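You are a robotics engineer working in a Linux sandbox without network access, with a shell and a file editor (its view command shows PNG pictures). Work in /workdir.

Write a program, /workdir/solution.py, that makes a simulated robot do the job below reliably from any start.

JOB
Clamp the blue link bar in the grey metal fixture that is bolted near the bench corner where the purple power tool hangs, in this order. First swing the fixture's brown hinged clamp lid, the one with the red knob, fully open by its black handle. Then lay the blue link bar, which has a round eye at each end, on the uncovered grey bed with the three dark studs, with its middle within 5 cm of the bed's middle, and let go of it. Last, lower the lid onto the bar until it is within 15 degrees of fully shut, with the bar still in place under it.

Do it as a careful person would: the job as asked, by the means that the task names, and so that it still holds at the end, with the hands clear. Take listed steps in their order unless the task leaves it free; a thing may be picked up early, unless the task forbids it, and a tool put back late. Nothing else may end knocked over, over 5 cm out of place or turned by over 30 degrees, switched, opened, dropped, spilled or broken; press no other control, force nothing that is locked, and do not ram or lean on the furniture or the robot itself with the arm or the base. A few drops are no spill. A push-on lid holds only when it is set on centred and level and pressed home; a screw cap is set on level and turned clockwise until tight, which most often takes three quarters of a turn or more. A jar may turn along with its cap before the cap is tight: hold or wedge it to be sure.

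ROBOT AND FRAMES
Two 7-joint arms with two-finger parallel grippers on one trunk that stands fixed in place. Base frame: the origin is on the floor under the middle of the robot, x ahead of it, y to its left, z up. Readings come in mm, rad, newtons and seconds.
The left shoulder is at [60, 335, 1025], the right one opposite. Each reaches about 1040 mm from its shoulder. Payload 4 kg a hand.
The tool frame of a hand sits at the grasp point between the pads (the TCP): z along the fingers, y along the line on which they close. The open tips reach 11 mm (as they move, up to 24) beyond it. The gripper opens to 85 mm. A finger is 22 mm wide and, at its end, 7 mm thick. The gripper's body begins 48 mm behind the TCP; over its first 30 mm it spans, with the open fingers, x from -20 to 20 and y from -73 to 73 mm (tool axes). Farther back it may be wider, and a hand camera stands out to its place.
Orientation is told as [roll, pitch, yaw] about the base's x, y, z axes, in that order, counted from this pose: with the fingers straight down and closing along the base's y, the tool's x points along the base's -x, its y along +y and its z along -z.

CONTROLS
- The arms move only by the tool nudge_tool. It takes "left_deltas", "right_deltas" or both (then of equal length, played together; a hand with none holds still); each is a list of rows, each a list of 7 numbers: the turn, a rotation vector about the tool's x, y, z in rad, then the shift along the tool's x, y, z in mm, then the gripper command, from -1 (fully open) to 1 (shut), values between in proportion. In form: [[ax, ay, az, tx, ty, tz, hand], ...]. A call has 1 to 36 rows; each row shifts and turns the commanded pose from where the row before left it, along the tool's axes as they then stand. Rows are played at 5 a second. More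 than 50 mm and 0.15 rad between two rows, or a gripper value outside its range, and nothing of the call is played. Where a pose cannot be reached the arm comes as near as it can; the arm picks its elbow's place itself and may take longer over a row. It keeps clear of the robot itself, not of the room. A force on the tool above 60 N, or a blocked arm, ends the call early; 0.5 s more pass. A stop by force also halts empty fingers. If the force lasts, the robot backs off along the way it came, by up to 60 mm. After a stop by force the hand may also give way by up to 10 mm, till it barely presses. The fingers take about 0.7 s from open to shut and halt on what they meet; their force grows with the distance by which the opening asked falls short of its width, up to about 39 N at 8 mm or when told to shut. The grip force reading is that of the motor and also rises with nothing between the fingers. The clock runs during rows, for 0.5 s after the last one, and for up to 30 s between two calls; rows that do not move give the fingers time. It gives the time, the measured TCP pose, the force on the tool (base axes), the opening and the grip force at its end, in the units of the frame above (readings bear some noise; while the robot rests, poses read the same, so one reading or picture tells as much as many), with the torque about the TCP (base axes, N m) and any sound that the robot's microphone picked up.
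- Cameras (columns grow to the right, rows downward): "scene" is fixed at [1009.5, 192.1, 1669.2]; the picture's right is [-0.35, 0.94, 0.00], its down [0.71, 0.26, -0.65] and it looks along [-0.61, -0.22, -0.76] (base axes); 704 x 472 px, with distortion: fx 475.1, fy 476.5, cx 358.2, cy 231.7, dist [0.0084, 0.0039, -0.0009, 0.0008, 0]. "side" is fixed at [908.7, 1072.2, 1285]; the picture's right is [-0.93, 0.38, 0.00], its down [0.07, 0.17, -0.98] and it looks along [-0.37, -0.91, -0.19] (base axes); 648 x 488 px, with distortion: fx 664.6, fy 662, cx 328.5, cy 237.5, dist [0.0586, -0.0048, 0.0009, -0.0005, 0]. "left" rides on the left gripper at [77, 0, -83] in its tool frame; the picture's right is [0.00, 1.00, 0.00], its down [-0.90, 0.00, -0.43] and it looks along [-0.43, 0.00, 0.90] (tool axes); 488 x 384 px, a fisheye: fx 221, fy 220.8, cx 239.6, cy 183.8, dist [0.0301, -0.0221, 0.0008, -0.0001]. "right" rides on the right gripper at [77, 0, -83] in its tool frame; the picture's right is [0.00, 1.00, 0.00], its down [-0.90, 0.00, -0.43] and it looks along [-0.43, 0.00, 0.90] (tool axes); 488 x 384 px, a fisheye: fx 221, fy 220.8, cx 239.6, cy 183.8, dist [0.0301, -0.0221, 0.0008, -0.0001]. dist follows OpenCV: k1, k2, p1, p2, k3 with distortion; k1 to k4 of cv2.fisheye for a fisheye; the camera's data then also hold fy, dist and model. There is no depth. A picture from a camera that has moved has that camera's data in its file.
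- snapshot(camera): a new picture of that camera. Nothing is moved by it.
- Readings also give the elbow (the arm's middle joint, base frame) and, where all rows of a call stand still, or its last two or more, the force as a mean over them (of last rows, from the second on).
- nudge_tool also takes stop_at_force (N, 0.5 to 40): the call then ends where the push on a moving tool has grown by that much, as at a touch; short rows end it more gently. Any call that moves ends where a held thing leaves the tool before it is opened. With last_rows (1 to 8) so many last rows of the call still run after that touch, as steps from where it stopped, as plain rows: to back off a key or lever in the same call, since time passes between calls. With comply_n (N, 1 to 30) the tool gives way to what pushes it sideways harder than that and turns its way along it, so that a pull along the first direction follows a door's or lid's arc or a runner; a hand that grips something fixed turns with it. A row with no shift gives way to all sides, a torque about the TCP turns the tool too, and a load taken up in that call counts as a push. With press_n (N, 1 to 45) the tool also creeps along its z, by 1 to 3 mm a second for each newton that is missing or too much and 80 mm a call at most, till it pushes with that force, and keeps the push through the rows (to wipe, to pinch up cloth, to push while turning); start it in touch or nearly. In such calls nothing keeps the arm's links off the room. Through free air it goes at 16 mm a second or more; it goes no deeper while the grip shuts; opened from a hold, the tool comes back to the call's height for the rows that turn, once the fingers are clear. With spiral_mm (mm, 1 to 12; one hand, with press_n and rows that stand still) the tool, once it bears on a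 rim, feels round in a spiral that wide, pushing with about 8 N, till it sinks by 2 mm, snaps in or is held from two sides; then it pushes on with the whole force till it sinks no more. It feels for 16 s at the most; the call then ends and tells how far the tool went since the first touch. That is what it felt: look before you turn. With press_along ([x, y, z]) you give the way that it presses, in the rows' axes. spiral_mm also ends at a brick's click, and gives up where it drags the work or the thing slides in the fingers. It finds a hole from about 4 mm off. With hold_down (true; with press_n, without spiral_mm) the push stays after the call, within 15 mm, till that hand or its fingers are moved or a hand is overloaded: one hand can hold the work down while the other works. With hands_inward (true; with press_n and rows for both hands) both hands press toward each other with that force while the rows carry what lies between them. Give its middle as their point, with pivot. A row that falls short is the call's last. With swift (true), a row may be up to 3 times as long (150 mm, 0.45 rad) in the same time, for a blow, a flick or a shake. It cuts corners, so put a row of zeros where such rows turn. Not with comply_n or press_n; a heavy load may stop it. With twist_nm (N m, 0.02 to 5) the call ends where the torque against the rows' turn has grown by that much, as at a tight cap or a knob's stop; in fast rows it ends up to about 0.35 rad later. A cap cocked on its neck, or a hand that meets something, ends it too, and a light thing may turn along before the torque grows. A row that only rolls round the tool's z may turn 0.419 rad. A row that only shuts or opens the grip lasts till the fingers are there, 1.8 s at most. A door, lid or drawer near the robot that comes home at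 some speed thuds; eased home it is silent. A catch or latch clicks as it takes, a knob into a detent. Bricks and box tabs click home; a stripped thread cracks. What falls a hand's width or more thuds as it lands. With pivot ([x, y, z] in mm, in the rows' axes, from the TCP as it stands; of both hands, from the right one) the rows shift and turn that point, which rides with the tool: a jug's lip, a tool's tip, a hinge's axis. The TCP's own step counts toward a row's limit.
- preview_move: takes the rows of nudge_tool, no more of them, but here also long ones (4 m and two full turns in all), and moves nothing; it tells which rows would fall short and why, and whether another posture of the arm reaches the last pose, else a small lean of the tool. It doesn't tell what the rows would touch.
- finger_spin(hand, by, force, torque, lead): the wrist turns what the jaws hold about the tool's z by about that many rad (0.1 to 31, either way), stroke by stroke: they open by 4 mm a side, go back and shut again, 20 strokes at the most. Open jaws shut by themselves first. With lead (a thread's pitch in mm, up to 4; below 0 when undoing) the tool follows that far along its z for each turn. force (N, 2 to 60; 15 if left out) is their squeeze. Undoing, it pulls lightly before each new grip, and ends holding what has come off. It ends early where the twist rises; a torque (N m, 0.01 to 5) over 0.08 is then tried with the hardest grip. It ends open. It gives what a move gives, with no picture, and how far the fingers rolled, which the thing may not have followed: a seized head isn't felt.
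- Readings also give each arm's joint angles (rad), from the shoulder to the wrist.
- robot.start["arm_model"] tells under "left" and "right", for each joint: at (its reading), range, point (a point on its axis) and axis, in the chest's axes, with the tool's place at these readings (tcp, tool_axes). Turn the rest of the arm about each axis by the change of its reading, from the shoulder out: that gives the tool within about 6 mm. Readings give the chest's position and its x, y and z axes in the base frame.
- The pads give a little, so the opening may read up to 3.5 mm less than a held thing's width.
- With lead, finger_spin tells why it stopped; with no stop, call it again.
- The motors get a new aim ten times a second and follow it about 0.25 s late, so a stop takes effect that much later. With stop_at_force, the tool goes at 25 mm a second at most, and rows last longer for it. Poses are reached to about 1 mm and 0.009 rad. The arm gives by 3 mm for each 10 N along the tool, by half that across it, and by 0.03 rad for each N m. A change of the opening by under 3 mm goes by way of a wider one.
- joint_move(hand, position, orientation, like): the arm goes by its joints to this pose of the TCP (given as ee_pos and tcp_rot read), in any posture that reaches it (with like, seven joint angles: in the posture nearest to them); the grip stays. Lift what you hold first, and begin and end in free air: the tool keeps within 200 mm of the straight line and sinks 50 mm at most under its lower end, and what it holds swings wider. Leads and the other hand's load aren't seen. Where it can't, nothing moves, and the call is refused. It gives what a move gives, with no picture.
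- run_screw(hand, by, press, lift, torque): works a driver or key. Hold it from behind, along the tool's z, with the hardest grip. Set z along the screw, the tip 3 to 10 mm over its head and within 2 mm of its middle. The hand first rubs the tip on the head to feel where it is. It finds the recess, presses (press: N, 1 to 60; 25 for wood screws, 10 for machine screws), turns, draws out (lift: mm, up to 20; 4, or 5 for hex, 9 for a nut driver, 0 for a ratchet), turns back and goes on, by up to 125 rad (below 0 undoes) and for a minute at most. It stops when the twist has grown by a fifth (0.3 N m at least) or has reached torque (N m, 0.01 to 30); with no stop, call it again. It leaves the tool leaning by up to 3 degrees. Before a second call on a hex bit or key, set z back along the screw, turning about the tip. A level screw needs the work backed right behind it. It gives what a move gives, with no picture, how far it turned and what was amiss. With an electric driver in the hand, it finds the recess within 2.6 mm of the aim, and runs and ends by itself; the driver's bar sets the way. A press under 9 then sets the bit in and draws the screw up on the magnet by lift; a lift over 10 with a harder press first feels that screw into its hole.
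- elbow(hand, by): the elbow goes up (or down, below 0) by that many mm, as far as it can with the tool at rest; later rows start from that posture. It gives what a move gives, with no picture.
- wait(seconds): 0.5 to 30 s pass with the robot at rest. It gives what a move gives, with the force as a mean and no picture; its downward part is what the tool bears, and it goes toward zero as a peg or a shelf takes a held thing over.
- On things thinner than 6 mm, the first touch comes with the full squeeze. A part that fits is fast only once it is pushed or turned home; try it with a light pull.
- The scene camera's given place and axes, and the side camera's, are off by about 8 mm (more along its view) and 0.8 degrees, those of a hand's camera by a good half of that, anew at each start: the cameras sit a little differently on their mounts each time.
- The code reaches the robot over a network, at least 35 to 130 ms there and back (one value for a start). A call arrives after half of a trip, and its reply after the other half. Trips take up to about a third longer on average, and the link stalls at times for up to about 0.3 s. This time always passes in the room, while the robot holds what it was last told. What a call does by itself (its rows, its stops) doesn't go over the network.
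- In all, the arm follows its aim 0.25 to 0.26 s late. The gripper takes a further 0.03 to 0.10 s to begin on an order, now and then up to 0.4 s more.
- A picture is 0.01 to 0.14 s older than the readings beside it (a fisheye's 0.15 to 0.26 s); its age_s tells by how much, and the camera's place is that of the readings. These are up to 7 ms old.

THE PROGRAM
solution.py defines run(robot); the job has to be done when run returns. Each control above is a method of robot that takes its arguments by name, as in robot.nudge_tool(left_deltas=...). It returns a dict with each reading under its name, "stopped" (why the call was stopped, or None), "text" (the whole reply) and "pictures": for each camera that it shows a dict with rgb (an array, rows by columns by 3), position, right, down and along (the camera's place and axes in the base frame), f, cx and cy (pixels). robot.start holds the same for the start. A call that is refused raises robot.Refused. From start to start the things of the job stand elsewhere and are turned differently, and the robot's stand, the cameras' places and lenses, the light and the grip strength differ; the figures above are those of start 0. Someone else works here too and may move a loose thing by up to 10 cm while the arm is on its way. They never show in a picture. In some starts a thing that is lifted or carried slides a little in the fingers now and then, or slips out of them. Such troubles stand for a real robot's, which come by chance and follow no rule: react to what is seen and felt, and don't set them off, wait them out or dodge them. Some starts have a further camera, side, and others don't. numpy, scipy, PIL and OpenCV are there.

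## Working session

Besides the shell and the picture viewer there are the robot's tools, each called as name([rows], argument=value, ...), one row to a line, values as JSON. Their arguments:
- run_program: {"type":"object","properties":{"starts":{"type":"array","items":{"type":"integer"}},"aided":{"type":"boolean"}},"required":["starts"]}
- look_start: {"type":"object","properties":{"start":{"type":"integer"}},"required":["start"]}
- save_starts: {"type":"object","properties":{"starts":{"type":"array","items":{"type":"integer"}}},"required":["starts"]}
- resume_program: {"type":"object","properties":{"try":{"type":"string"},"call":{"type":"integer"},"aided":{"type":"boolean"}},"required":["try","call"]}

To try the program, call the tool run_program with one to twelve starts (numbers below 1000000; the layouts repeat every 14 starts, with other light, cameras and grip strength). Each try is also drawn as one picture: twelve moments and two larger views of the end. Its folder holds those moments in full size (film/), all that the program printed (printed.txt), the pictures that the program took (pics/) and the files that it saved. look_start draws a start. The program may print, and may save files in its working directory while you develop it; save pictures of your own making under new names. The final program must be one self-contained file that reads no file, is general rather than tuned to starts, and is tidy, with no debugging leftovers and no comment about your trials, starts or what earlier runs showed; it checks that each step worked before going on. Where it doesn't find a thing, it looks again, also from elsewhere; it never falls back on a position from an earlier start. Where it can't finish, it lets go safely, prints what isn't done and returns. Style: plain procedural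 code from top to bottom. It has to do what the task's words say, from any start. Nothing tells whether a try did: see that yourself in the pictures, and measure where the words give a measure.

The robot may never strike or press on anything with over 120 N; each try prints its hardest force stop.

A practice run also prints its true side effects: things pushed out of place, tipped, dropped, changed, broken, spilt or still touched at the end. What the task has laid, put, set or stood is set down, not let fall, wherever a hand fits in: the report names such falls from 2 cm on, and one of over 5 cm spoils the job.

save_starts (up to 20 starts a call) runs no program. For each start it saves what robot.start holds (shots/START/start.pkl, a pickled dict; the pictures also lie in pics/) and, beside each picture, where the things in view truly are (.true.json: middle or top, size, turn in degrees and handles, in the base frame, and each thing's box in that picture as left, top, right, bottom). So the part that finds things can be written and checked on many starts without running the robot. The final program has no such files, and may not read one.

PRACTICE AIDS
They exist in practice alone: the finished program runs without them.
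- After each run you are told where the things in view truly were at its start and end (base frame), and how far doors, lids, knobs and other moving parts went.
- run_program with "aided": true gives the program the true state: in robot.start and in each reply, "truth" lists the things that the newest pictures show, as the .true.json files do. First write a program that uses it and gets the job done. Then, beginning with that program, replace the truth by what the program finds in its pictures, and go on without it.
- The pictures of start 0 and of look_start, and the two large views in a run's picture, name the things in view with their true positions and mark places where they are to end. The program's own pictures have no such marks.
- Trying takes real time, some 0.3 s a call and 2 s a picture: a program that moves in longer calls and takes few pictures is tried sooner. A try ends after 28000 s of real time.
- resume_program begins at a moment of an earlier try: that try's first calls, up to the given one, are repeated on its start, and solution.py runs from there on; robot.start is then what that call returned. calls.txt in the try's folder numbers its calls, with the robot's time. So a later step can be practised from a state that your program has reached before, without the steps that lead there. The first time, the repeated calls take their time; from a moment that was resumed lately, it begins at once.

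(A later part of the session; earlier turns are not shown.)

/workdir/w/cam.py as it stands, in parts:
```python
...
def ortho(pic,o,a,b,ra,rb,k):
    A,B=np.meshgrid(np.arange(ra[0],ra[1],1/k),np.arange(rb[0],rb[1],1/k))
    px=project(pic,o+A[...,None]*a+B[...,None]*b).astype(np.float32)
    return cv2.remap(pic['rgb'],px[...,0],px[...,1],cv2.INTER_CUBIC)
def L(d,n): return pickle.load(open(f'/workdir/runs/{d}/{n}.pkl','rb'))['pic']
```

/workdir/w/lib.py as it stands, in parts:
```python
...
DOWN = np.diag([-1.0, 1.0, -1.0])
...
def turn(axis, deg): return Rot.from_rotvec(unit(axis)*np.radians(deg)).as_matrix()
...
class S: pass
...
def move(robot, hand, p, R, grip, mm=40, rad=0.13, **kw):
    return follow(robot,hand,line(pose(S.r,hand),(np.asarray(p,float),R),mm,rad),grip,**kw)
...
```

View /workdir/w/o.png

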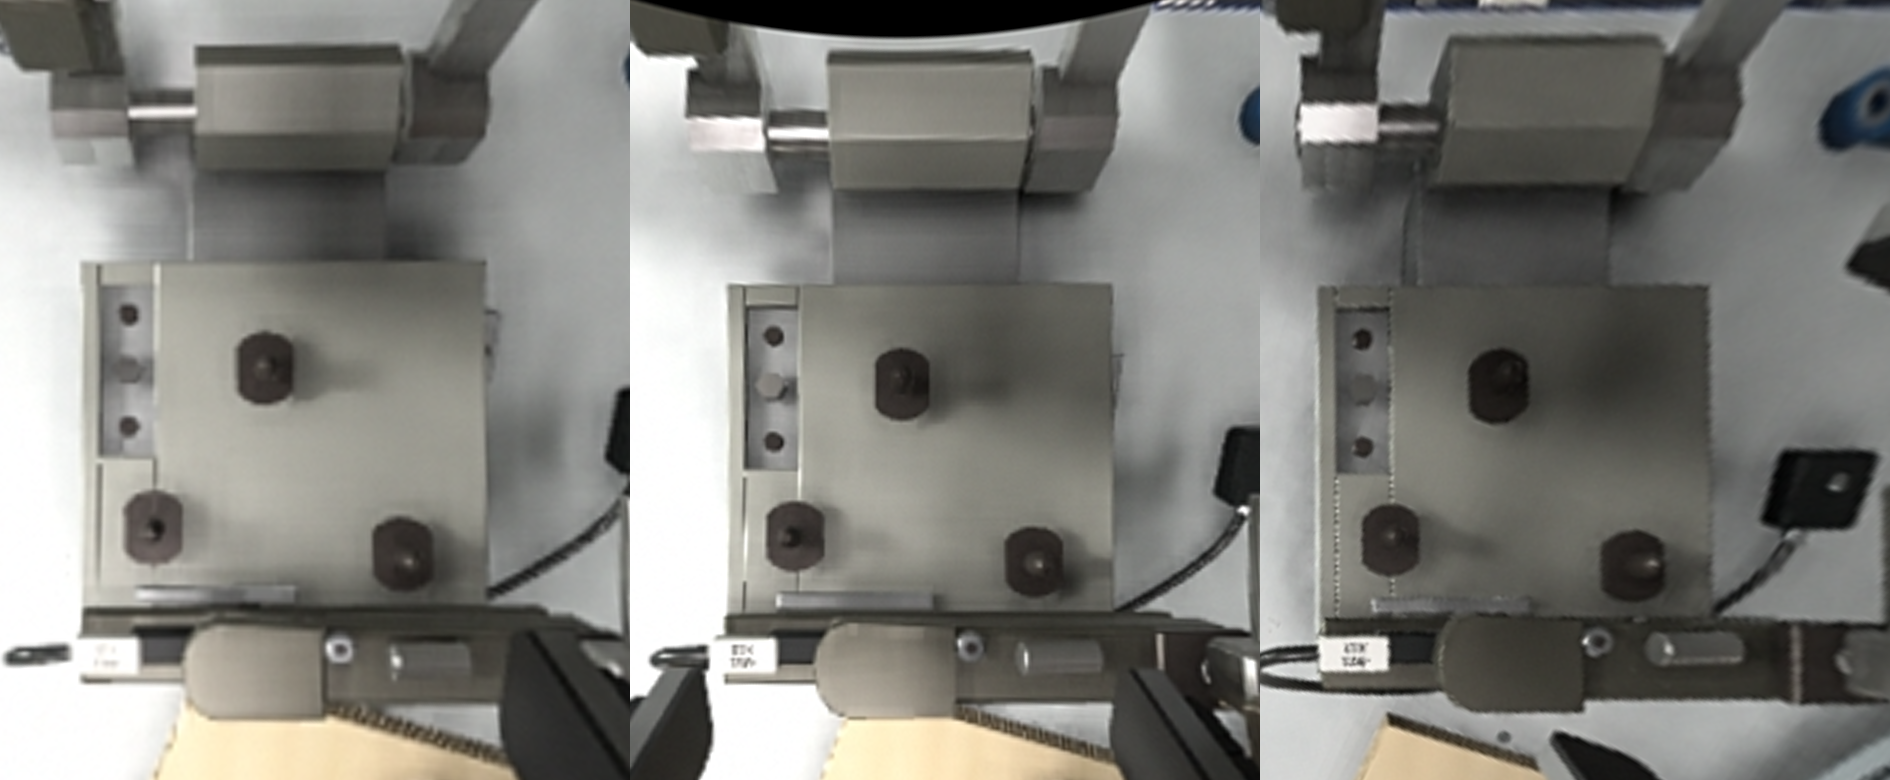

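```bash
cd /workdir; cat > w/e2.py <<'E'
def extra(r):
    return [l for l in r['text'].split('\n') if not l.startswith(('left_','right_','chest','time'))]
def n(robot,rows,**kw):
    S.r=r=robot.nudge_tool(left_deltas=rows,**kw)
    print(len(rows),rows[0],kw,'t',r['time'],r['left_ee_pos'],r['left_tcp_rot'],'F',r['left_contact_force'],'w',r['left_width'],r['stopped'],extra(r))
def run(robot):
    S.r=robot.start
    r=robot.preview_move(left_deltas=[[0,0,0,-200,0,0,-1],[0,0,0,-200,0,0,-1],[0,0,1,0,0,0,-1]]); print({k:v for k,v in r.items()})
    r=robot.preview_move(left_deltas=[[0,0,0,-100,0,0,-1]]); print({k:v for k,v in r.items()})
    move(robot,'left',[620,100,1100],turn(Z,45)@DOWN,-1)
    move(robot,'left',[700,50,1100],turn(Z,45)@DOWN,-1); print(extra(S.r))
    move(robot,'left',[680,100,1060],turn(Z,45)@DOWN,0.5)
    move(robot,'left',[690,80,1000],turn(Z,90)@DOWN,0.5)
    move(robot,'left',[690,80,945],turn(Z,90)@DOWN,0.5)
    for g in (0.5,0.0,-0.5,1):
        n(robot,[[0,0,0,0,0,0,g]])
        n(robot,[[0,0,0,0,0,4,g]]*10,stop_at_force=4)
        n(robot,[[0,0,0,0,0,0,g]]*2)
        if g==0.5:
            n(robot,[[0,0,0,0,0,2,g]])
            n(robot,[[0,0,0,0,0,0,g]]*2)
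            n(robot,[[0,0,0,0,0,2,g]])
            n(robot,[[0,0,0,0,0,0,g]]*2)
            r=robot.wait(seconds=2); print(r['left_ee_pos'],r['left_contact_force'])
            n(robot,[[0,0,0,0,0,-2,g]])
        n(robot,[[0,0,0,0,0,-20,g]])
    for k in range(3):
        n(robot,[[0,0,0,0,0,-20,1]]*2)
        n(robot,[[0,0,0,0,0,0,1]]*2)
        n(robot,[[0,0,0,0,0,20,1]]*2)
        n(robot,[[0,0,0,0,0,0,1]]*2)
    n(robot,[[0,0,0,0,0,-20,1]]*5)
E
cat w/lib.py w/e2.py > solution.py
```

```text
(no output)
```

run_program(starts=[1], aided=true)

```text
start 1: the program ran to its end; ended at 47 s after 42 calls; force stops 0; side effects: none; picture: runs/003_start1/film.png
truly, at the start (base frame, mm): near fixture clamp middle [589.0, -4.0, 988.0], turned to -0.0 degrees (shut 0.0, open 95.0); link arm middle [853.0, 229.0, 907.0], turned -151.0 degrees; near fixture middle [641.0, -15.0, 970.0], turned -45.0 degrees; purple nutrunner bit middle [316.0, -174.0, 889.0], turned to 0.0 degrees (shut 0.0, open 360.0); near fixture swing stop middle [747.0, 12.0, 1043.0], turned to -90.0 degrees (shut -90.0, open 0.0)
truly, at the end (base frame, mm): near fixture clamp middle [589.0, -4.0, 988.0], turned to -0.0 degrees (shut 0.0, open 95.0); link arm middle [853.0, 229.0, 907.0], turned -151.0 degrees; near fixture middle [641.0, -15.0, 970.0], turned -45.0 degrees; near fixture swing stop middle [747.0, 12.0, 1043.0], turned to -90.0 degrees (shut -90.0, open 0.0); sensor lead middle [729.0, -92.0, 931.0]; blue link arm bush middle [816.0, 208.0, 920.0], slid to 0.0 (shut 0.0, open 10.0); round sensor connector middle [883.0, 154.0, 907.0], turned -45.0 degrees; black sensor bracket middle [879.0, -135.0, 1003.0], turned -45.0 degrees; purple nutrunner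 bit middle [316.0, -174.0, 889.0], turned to 0.0 degrees (shut 0.0, open 360.0); plywood jig middle [871.0, -208.0, 961.0], turned -45.0 degrees; red tag middle [812.0, 398.0, 879.0], turned -45.0 degrees; white plug middle [1045.0, 75.0, 951.0], turned -50.0 degrees
truly, parts that move: near fixture clamp turns from 0 (shut) to 95 (open) degrees: -0 at the start, -0 to -0 on the way, -0 at the end; purple nutrunner bit turns from 0 (shut) to 360 (open) degrees: 0 at the start, 0 to 0 on the way, 0 at the end; near fixture swing stop turns from -90 (shut) to 0 (open) degrees: -90 at the start, -90 to -90 on the way, -90 at the end; blue link arm bush slides from 0 (shut) to 10 (open) mm: 0 at the start, 0 to 0 on the way, 0 at the end
1, -0.5, 0.3] w 0.0 None ["left joints allow a turn about the tool's z of: [1.92, -4.363]"]
2 [0, 0, 0, 0, 0, -20, 1] {} t 35.1 [689.7, 80.5, 992.3] [0.002, 0.002, 1.573] F [0.1, 0.5, 0.9] w 0.0 None ["left joints allow a turn about the tool's z of: [1.745, -4.189]"]
2 [0, 0, 0, 0, 0, 0, 1] {} t 36.0 [689.7, 79.9, 991.6] [0.004, 0.0, 1.573] F [0.0, -0.3, -0.7] w 0.0 None ["left joints allow a turn about the tool's z of: [1.745, -4.189]"]
2 [0, 0, 0, 0, 0, 20, 1] {} t 37.0 [690.4, 79.9, 951.5] [0.004, 0.0, 1.573] F [-0.1, -0.5, 0.5] w 0.0 None ["left joints allow a turn about the tool's z of: [1.92, -4.363]"]
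2 [0, 0, 0, 0, 0, 0, 1] {} t 38.0 [690.5, 79.9, 951.7] [0.002, 0.0, 1.573] F [-0.9, -0.2, -0.4] w 0.0 None ["left joints allow a turn about the tool's z of: [1.92, -4.363]"]
2 [0, 0, 0, 0, 0, -20, 1] {} t 38.9 [688.6, 78.9, 991.0] [0.004, 0.0, 1.573] F [0.5, 0.3, -0.9] w 0.0 None ["left joints allow a turn about the tool's z of: [1.92, -4.189]"]
2 [0, 0, 0, 0, 0, 0, 1] {} t 39.9 [688.6, 78.9, 991.4] [0.004, 0.0, 1.573] F [-1.1, 1.0, 0.4] w 0.0 None ["left joints allow a turn about the tool's z of: [1.92, -4.189]"]
2 [0, 0, 0, 0, 0, 20, 1] {} t 40.9 [689.6, 79.1, 952.9] [0.002, 0.0, 1.573] F [0.3, 0.6, 1.1] w 0.0 None ["left joints allow a turn about the tool's z of: [1.92, -4.363]"]
2 [0, 0, 0, 0, 0, 0, 1] {} t 41.9 [689.5, 79.1, 952.5] [0.004, 0.0, 1.573] F [-0.1, -0.4, -0.1] w 0.0 None ["left joints allow a turn about the tool's z of: [1.92, -4.363]"]
2 [0, 0, 0, 0, 0, -20, 1] {} t 42.8 [689.4, 78.9, 991.2] [0.003, 0.0, 1.575] F [0.0, 0.9, -0.3] w 0.0 None ["left joints allow a turn about the tool's z of: [1.745, -4.189]"]
2 [0, 0, 0, 0, 0, 0, 1] {} t 43.8 [688.9, 79.1, 992.0] [0.003, 0.0, 1.572] F [0.2, -0.6, 0.5] w 0.0 None ["left joints allow a turn about the tool's z of: [1.745, -4.189]"]
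2 [0, 0, 0, 0, 0, 20, 1] {} t 44.7 [689.1, 80.1, 952.5] [0.003, 0.0, 1.572] F [0.8, 0.8, 0.5] w 0.0 None ["left joints allow a turn about the tool's z of: [1.92, -4.363]"]
2 [0, 0, 0, 0, 0, 0, 1] {} t 45.7 [689.2, 80.0, 952.1] [0.003, 0.0, 1.572] F [-0.3, -0.2, -0.3] w 0.0 None ["left joints allow a turn about the tool's z of: [1.92, -4.363]"]
5 [0, 0, 0, 0, 0, -20, 1] {} t 47.0 [687.5, 79.9, 1005.6] [0.0, 0.002, 1.573] F [-0.7, 1.5, -0.7] w 0.0 None ['left hand out of reach, approached as far as the arm can: row 3 (row 3: joint 4 at its end (1 is at the shoulder); short by 8.0 mm and 0.0 rad)', "left joints allow a turn about the tool's z of: [1.745, -4.189]"]
```

```bash
cd /workdir; sed -e "s/\"left joints allow a turn about the tool's z of: //" runs/003_start1/printed.txt | cut -c1-700 | head -33; head -12 runs/002_start0/calls.txt | cut -c1-200; sed -n 19,23p runs/002_start0/calls.txt | cut -c1-300
```

```text
{'stopped': None, 'text': 'left hand would fall short: row 2, 3 (row 2: joint 6 at its end (1 is at the shoulder); short by 150.0 mm and 0.017 rad; no clear posture reaches the last pose from here)', 'left hand would fall short': 'row 2, 3 (row 2: joint 6 at its end (1 is at the shoulder); short by 150.0 mm and 0.017 rad; no clear posture reaches the last pose from here)', 'truth': [{'name': 'near fixture clamp', 'centre': [589.0, -4.0, 988.0], 'handles': [[545.0, -34.0, 1030.0]], 'moves': 'turns', 'axis': [-0.71, -0.71, 0.0], 'pivot': [506.0, -1.0, 942.0], 'now': -0.0, 'shut_open': [0.0, 95.0]}, {'name': 'link arm', 'centre': [853.0, 229.0, 907.0], 'size': [119.0, 32.0, 14.0], 'yaw': -151.0
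{'stopped': None, 'text': 'every row is in reach', 'every row is in reach': '', 'truth': [{'name': 'near fixture clamp', 'centre': [589.0, -4.0, 988.0], 'handles': [[545.0, -34.0, 1030.0]], 'moves': 'turns', 'axis': [-0.71, -0.71, 0.0], 'pivot': [506.0, -1.0, 942.0], 'now': -0.0, 'shut_open': [0.0, 95.0]}, {'name': 'link arm', 'centre': [853.0, 229.0, 907.0], 'size': [119.0, 32.0, 14.0], 'yaw': -151.0, 'tilt': 0, 'foot_top_z': [900.0, 914.0]}, {'name': 'near fixture', 'centre': [641.0, -15.0, 970.0], 'size': [252.0, 188.0, 140.0], 'yaw': -45.0, 'tilt': 0, 'foot_top_z': [900.0, 1040.0]}, {'name': 'purple nutrunner bit', 'centre': [316.0, -174.0, 889.0], 'moves': 'turns', 'axis': [0.0, 0.0, 1.
left t 2.4 p [ 620.2   97.3 1101.6] err [ 0.2 -2.7  1.6] ang 0.3 F [-1.0, -0.1, 0.1] M [-0.04, 0.01, -0.03] w 85.3 gf 0.0 stop None []
left t 3.5 p [ 636.6   87.5 1100.3] err [-63.4  37.5   0.3] ang 0.12 F [0.1, 0.0, -0.9] M [0.01, 0.0, 0.0] w 85.3 gf 0.0 stop None []
['left hand out of reach, approached as far as the arm can: row 1 (row 1: joint 6 at its end (1 is at the shoulder); short by 11.0 mm and 0.0 rad)', [1.047, -5.061]"]
left t 4.8 p [ 645.    90.5 1091.7] err [-35.   -9.5  31.7] ang 0.21 F [-0.3, -0.3, 0.0] M [-0.01, 0.0, -0.03] w 21.0 gf 0.2 stop None []
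left t 6.7 p [ 691.    81.1 1000.3] err [1.  1.1 0.3] ang 0.28 F [0.9, -0.1, 1.2] M [0.0, 0.0, -0.02] w 21.0 gf 0.1 stop None []
left t 8.0 p [689.5  80.7 945.7] err [-0.5  0.7  0.7] ang 0.23 F [-1.3, 0.0, -0.3] M [0.01, 0.0, 0.01] w 21.0 gf 0.1 stop None []
1 [0, 0, 0, 0, 0, 0, 0.5] {} t 8.9 [689.6, 80.9, 945.7] [0.0, 0.004, 1.571] F [-0.6, 0.4, -0.9] w 21.0 None [[1.92, -4.363]"]
10 [0, 0, 0, 0, 0, 4, 0.5] {'stop_at_force': 4} t 10.7 [689.8, 80.3, 933.2] [0.0, 0.01, 1.567] F [0.0, 0.8, 1.6] w 21.0 stopped in row 6 (left hand): the force on the tool changed by as much as was asked; the commanded pose now lies on the row's line, as far along as the tool got [[1.92, -4.363]", "stopped in row 6 (left hand): the force on the tool changed by as much as was asked; the commanded pose now lies on the row's line, as far along as the tool got"]
2 [0, 0, 0, 0, 0, 0, 0.5] {} t 11.6 [689.3, 80.0, 933.4] [0.004, 0.004, 1.576] F [0.9, -0.4, 3.1] w 21.0 None [[1.92, -4.363]"]
1 [0, 0, 0, 0, 0, 2, 0.5] {} t 12.4 [689.7, 79.8, 932.6] [0.002, 0.009, 1.574] F [1.2, 0.2, 5.3] w 21.0 None [[1.92, -4.363]"]
2 [0, 0, 0, 0, 0, 0, 0.5] {} t 13.3 [689.7, 79.7, 932.6] [0.004, 0.009, 1.574] F [-0.3, 0.0, 4.0] w 21.0 None [[1.92, -4.363]"]
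1 [0, 0, 0, 0, 0, 2, 0.5] {} t 14.1 [690.0, 79.5, 932.2] [0.002, 0.012, 1.572] F [2.8, -1.2, 6.5] w 21.0 None [[1.92, -4.363]"]
2 [0, 0, 0, 0, 0, 0, 0.5] {} t 15.1 [689.8, 79.6, 932.2] [0.002, 0.012, 1.572] F [2.7, -0.5, 5.8] w 21.0 None [[1.92, -4.363]"]
[689.8, 79.6, 932.2] [3.3, 0.6, 5.6]
1 [0, 0, 0, 0, 0, -2, 0.5] {} t 18.5 [689.5, 79.9, 932.4] [0.003, 0.008, 1.574] F [0.5, 0.1, 5.8] w 21.0 None [[1.92, -4.363]"]
1 [0, 0, 0, 0, 0, -20, 0.5] {} t 19.2 [688.9, 79.5, 949.9] [0.002, 0.0, 1.573] F [0.0, 0.3, 0.1] w 21.0 None [[1.92, -4.363]"]
1 [0, 0, 0, 0, 0, 0, 0.0] {} t 20.2 [689.2, 80.0, 950.4] [0.004, 0.0, 1.573] F [0.4, -0.3, -0.3] w 41.8 None [[1.92, -4.363]"]
10 [0, 0, 0, 0, 0, 4, 0.0] {'stop_at_force': 4} t 21.1 [689.2, 80.2, 950.0] [0.004, 0.0, 1.573] F [0.0, 0.9, 0.2] w 41.8 stopped in row 2 (left hand): the force on the tool changed by as much as was asked; the commanded pose now lies on the row's line, as far along as the tool got [[1.92, -4.363]", "stopped in row 2 (left hand): the force on the tool changed by as much as was asked; the commanded pose now lies on the row's line, as far along as the tool got"]
2 [0, 0, 0, 0, 0, 0, 0.0] {} t 22.1 [689.2, 80.0, 950.4] [0.002, 0.0, 1.573] F [0.3, 0.0, 0.7] w 42.6 None [[1.92, -4.363]"]
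1 [0, 0, 0, 0, 0, -20, 0.0] {} t 22.8 [689.1, 79.6, 970.5] [0.004, -0.001, 1.573] F [0.0, 1.0, -0.4] w 42.6 None [[1.92, -4.363]"]
1 [0, 0, 0, 0, 0, 0, -0.5] {} t 24.0 [689.2, 79.5, 970.9] [0.002, -0.001, 1.573] F [-0.7, -0.7, 0.0] w 64.2 None [[1.92, -4.363]"]
10 [0, 0, 0, 0, 0, 4, -0.5] {'stop_at_force': 4} t 26.2 [688.9, 80.8, 945.5] [0.005, 0.0, 1.573] F [-0.5, 0.9, 1.2] w 64.2 stopped in row 9 (left hand): the force on the tool changed by as much as was asked; the commanded pose now lies on the row's line, as far along as the tool got [[1.92, -4.363]", "stopped in row 9 (left hand): the force on the tool changed by as much as was asked; the commanded pose now lies on the row's line, as far along as the tool got"]
2 [0, 0, 0, 0, 0, 0, -0.5] {} t 27.2 [689.3, 80.5, 945.8] [0.002, 0.0, 1.573] F [-0.4, 0.4, 0.1] w 64.2 None [[1.92, -4.363]"]
1 [0, 0, 0, 0, 0, -20, -0.5] {} t 28.0 [689.1, 80.1, 964.7] [0.003, -0.002, 1.573] F [0.1, 0.0, -0.8] w 63.6 None [[1.92, -4.363]"]
1 [0, 0, 0, 0, 0, 0, 1] {} t 29.3 [689.2, 80.1, 965.6] [0.002, -0.002, 1.573] F [-0.5, 0.7, -0.3] w 0.0 None [[1.92, -4.363]"]
10 [0, 0, 0, 0, 0, 4, 1] {'stop_at_force': 4} t 32.1 [689.5, 80.0, 933.3] [0.0, 0.009, 1.572] F [0.4, 0.0, 0.0] w 0.0 stopped in row 10 (left hand): the force on the tool changed by as much as was asked; the commanded pose now lies on the row's line, as far along as the tool got [[1.92, -4.363]", "stopped in row 10 (left hand): the force on the tool changed by as much as was asked; the commanded pose now lies on the row's line, as far along as the tool got"]
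2 [0, 0, 0, 0, 0, 0, 1] {} t 33.2 [689.5, 79.9, 933.5] [-0.002, 0.004, 1.572] F [-0.3, 0.4, 1.5] w 0.0 None [[1.92, -4.363]"]
1 [0, 0, 0, 0, 0, -20, 1] {} t 33.9 [689.4, 79.6, 952.0] [0.002, 0.0, 1.573] F [0.1, -0.5, 0.3] w 0.0 None [[1.92, -4.363]"]
2 [0, 0, 0, 0, 0, -20, 1] {} t 35.1 [689.7, 80.5, 992.3] [0.002, 0.002, 1.573] F [0.1, 0.5, 0.9] w 0.0 None [[1.745, -4.189]"]
2 [0, 0, 0, 0, 0, 0, 1] {} t 36.0 [689.7, 79.9, 991.6] [0.004, 0.0, 1.573] F [0.0, -0.3, -0.7] w 0.0 None [[1.745, -4.189]"]
2 [0, 0, 0, 0, 0, 20, 1] {} t 37.0 [690.4, 79.9, 951.5] [0.004, 0.0, 1.573] F [-0.1, -0.5, 0.5] w 0.0 None [[1.92, -4.363]"]
1 1.6 s nudge_tool
2 4.0 s nudge_tool
3 4.1 s snapshot
4 4.9 s nudge_tool
5 5.0 s snapshot
6 7.2 s nudge_tool
7 7.3 s snapshot
8 9.6 s nudge_tool
9 9.7 s snapshot
10 12.7 s nudge_tool
11 15.4 s nudge_tool
12 15.4 s snapshot
19 25.5 s nudge_tool
20 26.9 s nudge_tool
21 28.3 s nudge_tool
22 29.7 s nudge_tool
23 30.7 s nudge_tool
```

```bash
cd /workdir; cat > w/t2.py <<'E'
import sys; sys.path.insert(0,'w')
from cam import *
P=np.array([505.7,-71.2,942]);u=np.array([1,-1,0])/2**.5;v=np.array([1,1,0])/2**.5
s,c=np.sin(np.radians(20)),np.cos(np.radians(20))
e=c*u+s*Z;n=-s*u+c*Z
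G=lambda n:L('002_start0',n)
def grid(im,ra,rb,k,st=20):
    im=im.copy()
    for a in range(int(np.ceil(ra[0]/st))*st,ra[1],st):
        x=int((a-ra[0])*k); im[:10,x]=(255,255,0); cv2.putText(im,str(a),(x-8,22),0,.35,(255,255,0))
    for b in range(int(np.ceil(rb[0]/st))*st,rb[1],st):
        y=int((b-rb[0])*k); im[y,:10]=(255,255,0); cv2.putText(im,str(b),(12,y+4),0,.35,(255,255,0))
    return im
a=np.array([np.cos(np.radians(40)),np.sin(np.radians(40)),0]);b=np.cross(a,Z)
top=np.hstack([grid(ortho(G(x),np.array([690,135,914.]),a,b,(-70,70),(-30,30),4.5),(-70,70),(-30,30),4.5,10) for x in('c1','c2')])
ims=np.hstack([grid(ortho(G(x),P+15*n,v,e,(-20,190),(-30,230),3),(-20,190),(-30,230),3) for x in('a0','a1')])
cv2.imwrite('w/o.png',np.vstack([top,ims])[:,:,::-1])
E
python3 w/t2.py
```

```text
(no output)
```

View /workdir/w/o.png

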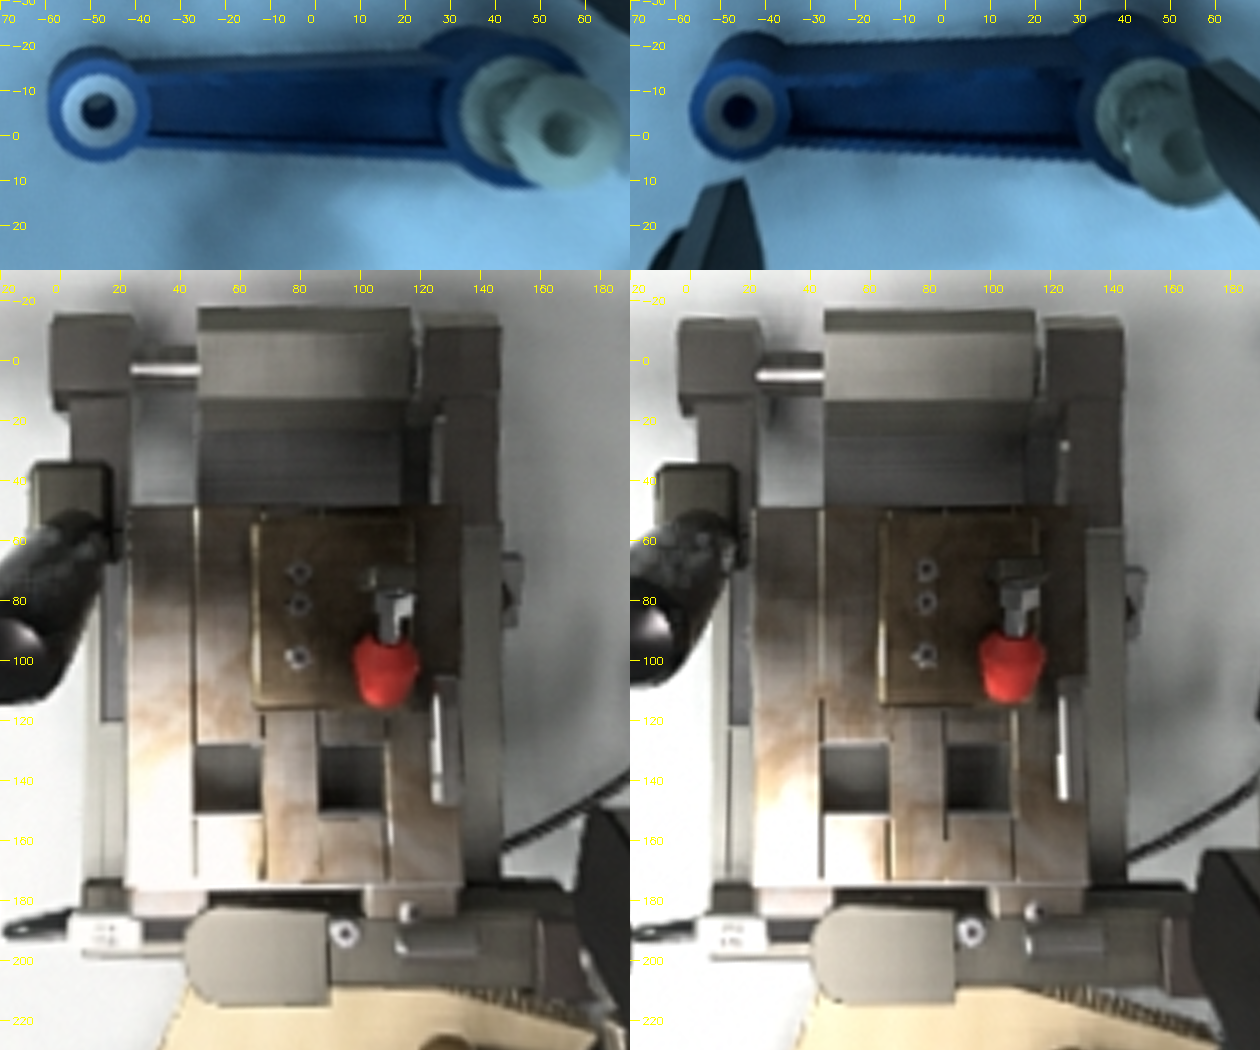

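```bash
cd /workdir; cat > w/t3.py <<'E'
import json,numpy as np
from scipy.spatial.transform import Rotation as Rot
S=np.array([60,335,1025.]);Z=np.array([0,0,1.])
for s in range(14):
    t=json.load(open(f'shots/{s}/pics/000_scene.true.json'))['things']
    b=[o for o in t if o['name']=='link arm'][0]; P=np.array([o for o in t if o['name']=='near fixture clamp'][0]['pivot'])
    c=np.array(b['centre']);c[2]=926;y=np.radians(b['yaw']);a=np.array([np.cos(y),np.sin(y),0]);w=np.cross(Z,a)
    d=c-P;out=[]
    for ss in([12],[-25,-10,12]):
      o=[]
      for pm in(0,15,30,45,55):
        best=99
        for s_ in ss:
          for pitch in np.arange(-pm,pm+1,5):
            for roll in sorted(np.arange(-40,41),key=abs):
                z=Rot.from_rotvec(a*np.radians(roll)).apply(Rot.from_rotvec(w*np.radians(pitch)).apply(-Z))
                if np.linalg.norm(c+s_*a-309.5*z-S)<728: best=min(best,abs(roll));break
        o.append(int(best))
      out.append(o)
    print(s,c[:2],b['yaw'],'u,v',round((d[0]-d[1])*.707),round((d[0]+d[1])*.707),'min roll for pitch<=0,15,30,45,55',out)
E
python3 w/t3.py
```

```text
0 [690. 135.] 40.0 u,v -16 276 min roll for pitch<=0,15,30,45,55 [[0, 0, 0, 0, 0], [0, 0, 0, 0, 0]]
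1 [853. 229.] -151.0 u,v 83 408 min roll for pitch<=0,15,30,45,55 [[30, 9, 0, 0, 0], [30, 9, 0, 0, 0]]
2 [750. 198.] 121.0 u,v 33 363 min roll for pitch<=0,15,30,45,55 [[0, 0, 0, 0, 0], [0, 0, 0, 0, 0]]
3 [818. 307.] 72.0 u,v 53 538 min roll for pitch<=0,15,30,45,55 [[13, 9, 6, 3, 3], [11, 8, 5, 3, 3]]
4 [609. 167.] 23.0 u,v 4 242 min roll for pitch<=0,15,30,45,55 [[0, 0, 0, 0, 0], [0, 0, 0, 0, 0]]
5 [731.  81.] 137.0 u,v 52 267 min roll for pitch<=0,15,30,45,55 [[5, 0, 0, 0, 0], [5, 0, 0, 0, 0]]
6 [688. 130.] -17.0 u,v -13 271 min roll for pitch<=0,15,30,45,55 [[0, 0, 0, 0, 0], [0, 0, 0, 0, 0]]
7 [924. 280.] -56.0 u,v 47 544 min roll for pitch<=0,15,30,45,55 [[99, 30, 20, 12, 7], [37, 24, 15, 7, 3]]
8 [707. 180.] 140.0 u,v 15 320 min roll for pitch<=0,15,30,45,55 [[0, 0, 0, 0, 0], [0, 0, 0, 0, 0]]
9 [811. 209.] 31.0 u,v 68 414 min roll for pitch<=0,15,30,45,55 [[22, 4, 0, 0, 0], [13, 0, 0, 0, 0]]
10 [814. 235.] 63.0 u,v 51 385 min roll for pitch<=0,15,30,45,55 [[14, 8, 4, 1, 0], [11, 7, 3, 0, 0]]
11 [618. 133.] -137.0 u,v -15 224 min roll for pitch<=0,15,30,45,55 [[0, 0, 0, 0, 0], [0, 0, 0, 0, 0]]
12 [883. 236.] -132.0 u,v 100 484 min roll for pitch<=0,15,30,45,55 [[29, 18, 9, 1, 0], [29, 18, 9, 1, 0]]
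13 [781. 146.] -71.0 u,v 41 348 min roll for pitch<=0,15,30,45,55 [[13, 3, 0, 0, 0], [8, 0, 0, 0, 0]]
```

```bash
cd /workdir; cat > w/p_head.py <<'E'
import cv2
import numpy as np
from scipy.ndimage import map_coordinates
from scipy.optimize import least_squares, minimize
from scipy.spatial.transform import Rotation

X, Y, Z = np.eye(3)
DOWN = np.diag([-1.0, 1.0, -1.0])

now = {}      # newest readings
aim = {}      # pose last commanded to each hand
grip = {}     # gripper command last given to each hand
arm = {}      # shoulder, link lengths and wrist sense of each arm
mount = {}    # measured error of each hand camera's mount


class Unfinished(Exception):
    """The job cannot be carried on."""


# ---------------------------------------------------------------- geometry

def unit(a):
    return np.asarray(a, float) / np.linalg.norm(a)


def turn(axis, degrees):
    return Rotation.from_rotvec(unit(axis) * np.radians(degrees)).as_matrix()


def wrap(degrees):
    return (degrees + 180.0) % 360.0 - 180.0


def angle_about(axis, a, b):
    """Signed angle from a to b, seen along axis."""
    a, b = a - axis * (a @ axis), b - axis * (b @ axis)
    return np.degrees(np.arctan2(axis @ np.cross(a, b), a @ b))


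def rigid(position, axes):
    pose = np.eye(4)
    pose[:3, :3], pose[:3, 3] = axes, position
    return pose


def place(pose, points):
    return np.asarray(points, float) @ pose[:3, :3].T + pose[:3, 3]


def shifted(pose, by):
    return rigid(pose[:3, 3] + by, pose[:3, :3])


def tilt_of(z):
    """Rotation vector that leans a tool from straight down to the direction z."""
    axis = np.cross(-Z, z)
    size = np.linalg.norm(axis)
    return axis * np.arctan2(size, -z[2]) / max(size, 1e-9)


def axes_of(tilt, yaw):
    return Rotation.from_rotvec(tilt).as_matrix() @ turn(Z, yaw) @ DOWN


def yaw_of(axes):
    upright = Rotation.from_rotvec(-tilt_of(axes[:, 2])).as_matrix() @ axes
    return angle_about(Z, -X, upright[:, 0])

E
cat > w/p_arm.py <<'E'

# ---------------------------------------------------------------- arms

def read_arms(start):
    chest = rigid(start["chest position"], np.array(start["chest axes"]).T)
    for hand, model in start["arm_model"].items():
        shoulder, elbow, wrist = place(chest, [model["point"][i] for i in (1, 3, 5)])
        arm[hand] = {"shoulder": shoulder,
                     "upper": np.linalg.norm(elbow - shoulder),
                     "fore": np.linalg.norm(wrist - elbow),
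                     "hand": np.linalg.norm(place(chest, model["tcp"]) - wrist),
                     "sense": np.sign(np.dot(model["axis"][6], model["tool_axes"][2]))}
        aim[hand] = tool(hand)
        arm[hand]["home"] = tool(hand)
        grip[hand] = -1.0


def tool(hand):
    axes = Rotation.from_euler("xyz", now[hand + "_tcp_rot"]).as_matrix() @ DOWN
    return rigid(now[hand + "_ee_pos"], axes)


def force(hand):
    return np.array(now[hand + "_contact_force"])


def posture(hand, pose):
    """Wrist, elbow and spare reach of the arm, with its elbow up."""
    a = arm[hand]
    wrist = pose[:3, 3] - a["hand"] * pose[:3, 2]
    span = np.linalg.norm(wrist - a["shoulder"])
    out = (wrist - a["shoulder"]) / span
    along = min((span ** 2 + a["upper"] ** 2 - a["fore"] ** 2) / (2 * span), a["upper"])
    elbow = a["shoulder"] + along * out + np.sqrt(a["upper"] ** 2 - along ** 2) * unit(Z - out * out[2])
    return wrist, elbow, a["upper"] + a["fore"] - span


def spin_of(hand, pose):
    """Turn of the last joint away from the middle of its range."""
    wrist, elbow, _ = posture(hand, pose)
    return angle_about(pose[:3, 2], wrist - elbow, pose[:3, 0])


def in_reach(hand, pose, spare=15.0):
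    wrist, elbow, left_over = posture(hand, pose)
    return left_over >= spare and unit(wrist - elbow) @ pose[:3, 2] > np.cos(np.radians(110))


def lean_to_reach(hand, pose, about=None):
    """The pose, leaned away from the shoulder about a point just as far as the reach needs."""
    about = pose[:3, 3] if about is None else about
    axis = np.cross(about - arm[hand]["shoulder"], Z)
    for degrees in np.arange(0.0, 70.0, 0.5):
        leaned = rigid(about, turn(axis, degrees)) @ shifted(pose, -about)
        if in_reach(hand, leaned):
            return leaned
    return pose


def play(robot, hand, path, **options):
    """Run the tool through poses; false if it was stopped or fell short."""
    for first in range(0, len(path), 36):
        rows = []
        for pose in path[first:first + 36]:
            step = np.linalg.inv(aim[hand]) @ pose
            rotation = Rotation.from_matrix(step[:3, :3]).as_rotvec()
            rows.append([float(x) for x in (*rotation, *step[:3, 3], grip[hand])])
            aim[hand] = pose
        now.update(robot.nudge_tool(**{hand + "_deltas": rows}, **options))
        DEBUG(hand, len(rows), options)
        if now["stopped"] or "out of reach" in now["text"]:
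            aim[hand] = tool(hand)
            return False
    return True


def line(hand, goal, mm, degrees=7.0):
    """Poses on the straight way to goal; the wrist spins the way that its range allows."""
    start = aim[hand]
    tilts = tilt_of(start[:3, 2]), tilt_of(goal[:3, 2])
    yaw = yaw_of(start[:3, :3])
    swing = wrap(yaw_of(goal[:3, :3]) - yaw)
    spin = spin_of(hand, goal) - arm[hand]["sense"] * np.degrees(now[hand + "_joint angles"][6])
    if abs(swing) > 20 and abs(swing + spin) > 180:
        swing -= 360 * np.sign(swing + spin)
    way = goal[:3, 3] - start[:3, 3]
    turning = abs(swing) + np.degrees(np.linalg.norm(tilts[1] - tilts[0]))
    count = int(max(np.linalg.norm(way) / mm, turning / degrees)) + 1
    return [rigid(start[:3, 3] + k * way, axes_of(tilts[0] + k * (tilts[1] - tilts[0]), yaw + k * swing))
            for k in np.arange(1, count + 1) / count]


def travel(robot, hand, goal, mm=30.0):
    """Move through free air, leaning on the way where the reach needs it."""
    for _ in range(3):
        aim[hand] = tool(hand)
        path = line(hand, goal, mm, 5.0)
        path = [pose if in_reach(hand, pose, 5.0) else lean_to_reach(hand, pose) for pose in path[:-1]] + [goal]
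        play(robot, hand, path)
        if now["stopped"]:
            return False
        miss = np.linalg.inv(goal) @ tool(hand)
        if np.linalg.norm(miss[:3, 3]) < 5 and Rotation.from_matrix(miss[:3, :3]).magnitude() < 0.04:
            return True
    return False


def feel(robot, hand, goal, newtons, mm=4.0):
    """Move slowly to goal; true if the tool met something on the way."""
    for _ in range(4):
        before = force(hand)
        if play(robot, hand, line(hand, goal, mm), stop_at_force=newtons):
            return False
        play(robot, hand, [aim[hand]] * 3)
        if np.linalg.norm(force(hand) - before) > 1.5:
            return True
    return True


def set_fingers(robot, hand, width):
    grip[hand] = float(np.clip(1 - width / 42.5, -1, 1))
    play(robot, hand, [aim[hand]])
    play(robot, hand, [aim[hand]] * 3)
    return now[hand + "_width"]

E
cat > w/dbg.py <<'E'
import pickle
def thing(name, r=None):
    return next((o for o in (r or now).get('truth',[]) if o['name']==name),None)
def DEBUG(hand,n,options):
    t=tool(hand); m=np.linalg.inv(aim[hand])@t
    ex=[l[:150] for l in now['text'].split('\n') if not l.startswith(('left_','right_','chest','time')) and 'joints allow' not in l]
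    print(f"  {hand[0]} {n} t{now['time']} p{np.round(t[:3,3],1).tolist()} e{np.round(t[:3,3]-aim[hand][:3,3],1).tolist()} a{np.degrees(Rotation.from_matrix(m[:3,:3]).magnitude()):.1f} F{now[hand+'_contact_force']} M{now[hand+'_moment']} w{now[hand+'_width']} spin{spin_of(hand,t):.0f}/{arm[hand]['sense']*np.degrees(now[hand+'_joint angles'][6]):.0f}",options or '',ex or '')
def save(robot,cam,name):
    r=robot.snapshot(camera=cam)
    pickle.dump({'pic':r['pictures'][cam],'truth':r.get('truth'),'now':{k:v for k,v in now.items() if k not in('pictures','text')},'tool':tool(cam) if cam in arm else None},open(name+'.pkl','wb'))
    return r
E
cat > w/e3.py <<'E'

CAMERA = np.array([77.0, 0.0, -83.0])
def view_pose(hand, target, distance, spin, tilt=np.zeros(3)):
    heading = angle_about(Z, X, target - arm[hand]["shoulder"])
    axes = axes_of(tilt, heading + 180 + spin)
    sight = turn(Y, -12) @ Z
    return lean_to_reach(hand, rigid(target - axes @ (CAMERA + distance * sight), axes), target)

def swing(robot,F,G,a0,a1,step=3.0,**kw):
    n=int(abs(a1-a0)/step)+1
    ok=play(robot,'right',[F@rigid([0,0,0],turn(-Y,a))@G for a in np.linspace(a0,a1,n+1)[1:]],**kw)
    t=np.linalg.inv(F)@tool('right'); a=angle_about(-Y,G[:3,3],t[:3,3]); f=F[:3,:3].T@force('right'); r=unit(t[:3,3]*[1,0,1])
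    print('   lid',round(a,1),(thing('near fixture clamp') or {}).get('now'),'rad',round(f@r,1),'tan',round(f@np.cross(-Y,r),1),'v',round(f[1],1))
    return ok,a

def run(robot):
    now.update(robot.start); read_arms(robot.start)
    F=rigid(thing('near fixture clamp')['pivot'],turn(Z,-45)); B=F@rigid([0,0,0],turn(Y,-20))
    bar=thing('link arm'); Q=rigid(bar['centre'],turn(Z,bar['yaw']))
    lpark=rigid([330,330,1200],axes_of(np.zeros(3),90)); rpark=rigid([330,-330,1200],axes_of(np.zeros(3),-90))
    travel(robot,'left',lpark)
    travel(robot,'right',shifted(tool('right'),Z*(1200-tool('right')[2,3])))
    T=place(F,[80,70,60])
    for i,s in enumerate((90,0,-90)):
        travel(robot,'right',view_pose('right',T,260,s)); save(robot,'right',f'a{i}')
    G=rigid([51.6,3.5,100],turn(Y,40)@DOWN)
    travel(robot,'right',lean_to_reach('right',F@rigid([30,3.5,200],DOWN)))
    set_fingers(robot,'right',60)
    travel(robot,'right',F@shifted(G,[-25,0,55])); save(robot,'right','a3')
    print(feel(robot,'right',F@G,8))
    set_fingers(robot,'right',0)
    for a in range(0,75,15): swing(robot,F,G,a,a+15)
    swing(robot,F,G,75,87)
    ok,a=swing(robot,F,G,87,101,1.5,stop_at_force=10)
    play(robot,'right',[aim['right']]*3)
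    set_fingers(robot,'right',60)
    H=tool('right')
    travel(robot,'right',shifted(H,F[:3,:3]@[-25,0,60]))
    travel(robot,'right',lean_to_reach('right',F@rigid([-120,-60,230],DOWN)))
    travel(robot,'right',rpark); save(robot,'scene','s0')
    T=place(B,[117,75,-8])
    travel(robot,'left',lean_to_reach('left',rigid(place(F,[0,120,270]),lpark[:3,:3])))
    for i,s in enumerate((-90,0,90)):
        travel(robot,'left',view_pose('left',T,250,s,tilt_of(-B[:3,2]))); save(robot,'left',f'b{i}')
    travel(robot,'left',lean_to_reach('left',rigid(place(F,[40,270,200]),tool('left')[:3,:3])))
    travel(robot,'left',view_pose('left',Q[:3,3],220,0)); r=save(robot,'left','c0')
    bar=thing('link arm',r); print(bar); Q=rigid(bar['centre'],turn(Z,bar['yaw']))
    K=min([rigid([12,0,19],turn(Z,f)@DOWN) for f in(0,180)],key=lambda k:abs(spin_of('left',Q@k)))
    if not in_reach('left',Q@K,8): return
    set_fingers(robot,'left',45)
    travel(robot,'left',lean_to_reach('left',shifted(Q@K,60*Z))); r=save(robot,'left','c1')
    bar=thing('link arm',r); print(bar); Q=rigid(bar['centre'],turn(Z,bar['yaw']))
    travel(robot,'left',shifted(Q@K,15*Z)); save(robot,'left','c2')
    print('touch',feel(robot,'left',shifted(Q@K,-12*Z),5))
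    play(robot,'left',[shifted(aim['left'],5.5*Z)])
    K=np.linalg.inv(Q)@tool('left'); print(K[:3,3])
    set_fingers(robot,'left',0); save(robot,'left','d0')
    travel(robot,'left',lean_to_reach('left',shifted(tool('left'),45*Z)),10); save(robot,'left','d1')
    onbed=lambda e,v,n: B@rigid([e,v,n-8+7],turn(Z,90))@K
    travel(robot,'left',onbed(78,255,35),15)
    travel(robot,'left',onbed(78,84,35),15); save(robot,'left','d2')
    travel(robot,'left',onbed(119,84,25),15); save(robot,'left','d3'); save(robot,'scene','s1')
    print('touch',feel(robot,'left',onbed(119,84,-10),4)); print('at',(np.linalg.inv(B)@tool('left')@np.linalg.inv(K))[:3,3])
    save(robot,'left','d4')
    set_fingers(robot,'left',32)
    travel(robot,'left',shifted(tool('left'),40*B[:3,2]),8);save(robot,'left','e0')
    set_fingers(robot,'left',85)
    travel(robot,'left',shifted(tool('left'),60*B[:3,2]));r=save(robot,'left','e1'); print(thing('link arm',r))
    robot.wait(seconds=10);r=save(robot,'left','e2'); print(thing('link arm',r))
    travel(robot,'left',lean_to_reach('left',rigid(place(F,[40,270,220]),tool('left')[:3,:3])))
    travel(robot,'left',lpark); save(robot,'scene','s2')
    travel(robot,'right',lean_to_reach('right',F@rigid([-120,-60,230],DOWN)))
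    travel(robot,'right',shifted(H,F[:3,:3]@[-25,0,60])); save(robot,'right','f0')
    print(feel(robot,'right',H,8)); set_fingers(robot,'right',0)
    G=np.linalg.inv(F@rigid([0,0,0],turn(-Y,95)))@H
    for a in range(95,20,-15): swing(robot,F,G,a,a-15)
    save(robot,'right','f1')
    ok,a=swing(robot,F,G,20,-3,1.5,stop_at_force=6)
    play(robot,'right',[aim['right']]*3)
    set_fingers(robot,'right',60)
    travel(robot,'right',shifted(tool('right'),F[:3,:3]@[-25,0,55]))
    travel(robot,'right',lean_to_reach('right',F@rigid([30,3.5,200],DOWN)))
    T=place(F,[80,70,60])
    for i,s in enumerate((90,0)):
        travel(robot,'right',view_pose('right',T,260,s)); save(robot,'right',f'g{i}')
    travel(robot,'right',rpark); save(robot,'scene','s3')
E
cat w/p_head.py w/p_arm.py w/dbg.py w/e3.py > solution.py
```

```text
(no output)
```

run_program(starts=[0], aided=true)

```text
start 0: the program ran to its end; ended at 180 s after 101 calls; force stops 0; side effects: none; picture: runs/004_start0/film.png
truly, at the start (base frame, mm): near fixture clamp middle [589.0, -75.0, 988.0], turned to -0.0 degrees (shut 0.0, open 95.0); link arm middle [690.0, 135.0, 907.0], turned 40.0 degrees; near fixture middle [641.0, -86.0, 970.0], turned -45.0 degrees; purple nutrunner bit middle [316.0, -244.0, 889.0], turned to 0.0 degrees (shut 0.0, open 360.0); blue link arm bush middle [724.0, 163.0, 920.0], slid to 0.0 (shut 0.0, open 10.0); near fixture swing stop middle [747.0, -59.0, 1043.0], turned to -90.0 degrees (shut -90.0, open 0.0)
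truly, at the end (base frame, mm): near fixture clamp middle [589.0, -75.0, 989.0], turned to 0.4 degrees (shut 0.0, open 95.0); link arm middle [642.0, 99.0, 907.0], turned 52.0 degrees; near fixture middle [641.0, -86.0, 970.0], turned -45.0 degrees; purple nutrunner bit middle [316.0, -244.0, 889.0], turned to 0.0 degrees (shut 0.0, open 360.0); angle nutrunner middle [471.0, -400.0, 826.0], turned -45.0 degrees; purple nutrunner trigger middle [558.0, -487.0, 857.0], turned to -0.0 degrees (shut 0.0, open 8.0)
truly, parts that move: near fixture clamp turns from 0 (shut) to 95 (open) degrees: -0 at the start, -0 to 95 on the way, 0.4 at the end; purple nutrunner bit turns from 0 (shut) to 360 (open) degrees: 0 at the start, 0 to 0 on the way, 0 at the end; blue link arm bush slides from 0 (shut) to 10 (open) mm: 0 at the start, 0 to 0 on the way, 0 at the end; near fixture swing stop turns from -90 (shut) to 0 (open) degrees: -90 at the start, -90 to -90 on the way, -90 at the end; purple nutrunner trigger turns from 0 (shut) to 8 (open) degrees: -0 at the start, -0 to -0 on the way, -0 at the end
-0.05, -0.01] w59.4 spin-91/-94  
  r 13 t143.2 p[417.4, 22.5, 1044.7] e[0.8, -0.8, 1.4] a0.2 F[0.7, 0.0, 0.1] M[0.0, -0.03, -0.01] w59.4 spin-53/-59  
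  r 17 t147.3 p[435.4, 6.0, 985.1] e[1.1, 0.4, 1.8] a0.1 F[-0.8, 0.1, -0.4] M[-0.02, 0.02, -0.03] w59.4 spin-47/-54 {'stop_at_force': 8} 
False
  r 1 t148.5 p[434.4, 5.3, 986.2] e[0.1, -0.3, 2.9] a0.2 F[-3.8, -3.6, -0.3] M[0.12, -0.43, 0.36] w29.8 spin-47/-54  
  r 3 t149.7 p[434.5, 5.3, 986.1] e[0.2, -0.3, 2.8] a0.1 F[-3.4, -0.2, 2.3] M[-0.26, 0.35, -0.26] w29.8 spin-47/-54  
  r 6 t151.5 p[441.5, -2.0, 1005.9] e[-2.9, 2.5, -3.1] a0.7 F[-6.2, 2.3, -7.7] M[-0.04, 0.35, 0.04] w29.8 spin-58/-63  
   lid 82.4 84.8 rad 0.7 tan 9.7 v -2.8
  r 6 t153.3 p[455.3, -15.5, 1027.9] e[-3.5, 3.4, -2.3] a0.9 F[-6.1, 2.9, -9.2] M[0.48, -0.09, 0.28] w29.8 spin-72/-76  
   lid 67.7 70.0 rad -2.7 tan 10.8 v -2.3
  r 6 t155.1 p[472.9, -33.0, 1044.5] e[-3.8, 3.8, -0.9] a1.1 F[-7.7, 5.2, -5.3] M[0.25, 0.24, 0.03] w29.8 spin-88/-91  
   lid 52.6 55.0 rad -0.7 tan 10.5 v -1.8
  r 6 t157.1 p[493.5, -53.6, 1054.2] e[-3.2, 3.2, 0.7] a1.0 F[-7.7, 3.6, -2.7] M[0.19, 0.19, -0.01] w29.8 spin-103/-104  
   lid 37.2 39.6 rad -1.2 tan 8.4 v -2.9
  r 6 t158.8 p[515.0, -75.1, 1055.8] e[-2.5, 2.5, 1.8] a0.9 F[-5.9, 5.2, 0.5] M[0.28, 0.25, -0.12] w29.8 spin-114/-114  
   lid 21.8 24.3 rad -0.1 tan 7.9 v -0.5
  r 16 t162.7 p[546.9, -106.8, 1042.5] e[-0.8, 1.0, 2.4] a0.7 F[-2.9, 4.6, -3.3] M[0.52, -0.26, -0.14] w29.8 spin-123/-121 {'stop_at_force': 6} 
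   lid -1.9 0.6 rad -5.4 tan 3.1 v 1.2
  r 3 t164.0 p[547.0, -106.9, 1042.5] e[-0.7, 0.9, 2.4] a0.6 F[-0.4, 5.1, 0.5] M[-0.26, 0.38, 0.31] w29.8 spin-122/-121  
  r 1 t165.6 p[547.1, -106.9, 1042.4] e[-0.6, 0.9, 2.3] a0.6 F[-0.6, -0.1, 0.2] M[-0.05, 0.0, -0.01] w59.9 spin-122/-121  
  r 3 t166.8 p[547.1, -106.9, 1042.4] e[-0.6, 0.9, 2.3] a0.6 F[-0.1, -0.5, 0.2] M[-0.03, -0.02, -0.05] w59.9 spin-122/-121  
  r 3 t167.9 p[531.8, -91.8, 1096.5] e[2.4, -2.6, -0.9] a0.6 F[0.2, 0.2, 0.4] M[0.02, 0.03, 0.05] w59.9 spin-116/-115  
  r 8 t170.3 p[529.4, -89.8, 1143.0] e[-0.3, -0.1, 1.0] a0.2 F[-0.1, -0.7, 0.8] M[0.01, -0.03, 0.01] w59.9 spin-108/-109  
  r 6 t172.2 p[603.9, -107.6, 1170.7] e[-1.6, -1.2, -1.7] a0.2 F[0.4, 0.2, -0.7] M[0.02, -0.04, 0.01] w59.9 spin-92/-94  
  r 19 t176.7 p[581.0, -92.3, 1173.0] e[0.5, 0.5, 1.7] a0.4 F[-0.2, -0.4, -0.4] M[0.01, -0.06, -0.04] w59.9 spin0/-6  
  r 14 t180.2 p[331.1, -329.0, 1199.7] e[1.1, 1.0, -0.3] a0.2 F[-0.9, 1.3, 0.3] M[0.02, 0.01, 0.02] w59.9 spin-89/-88
```

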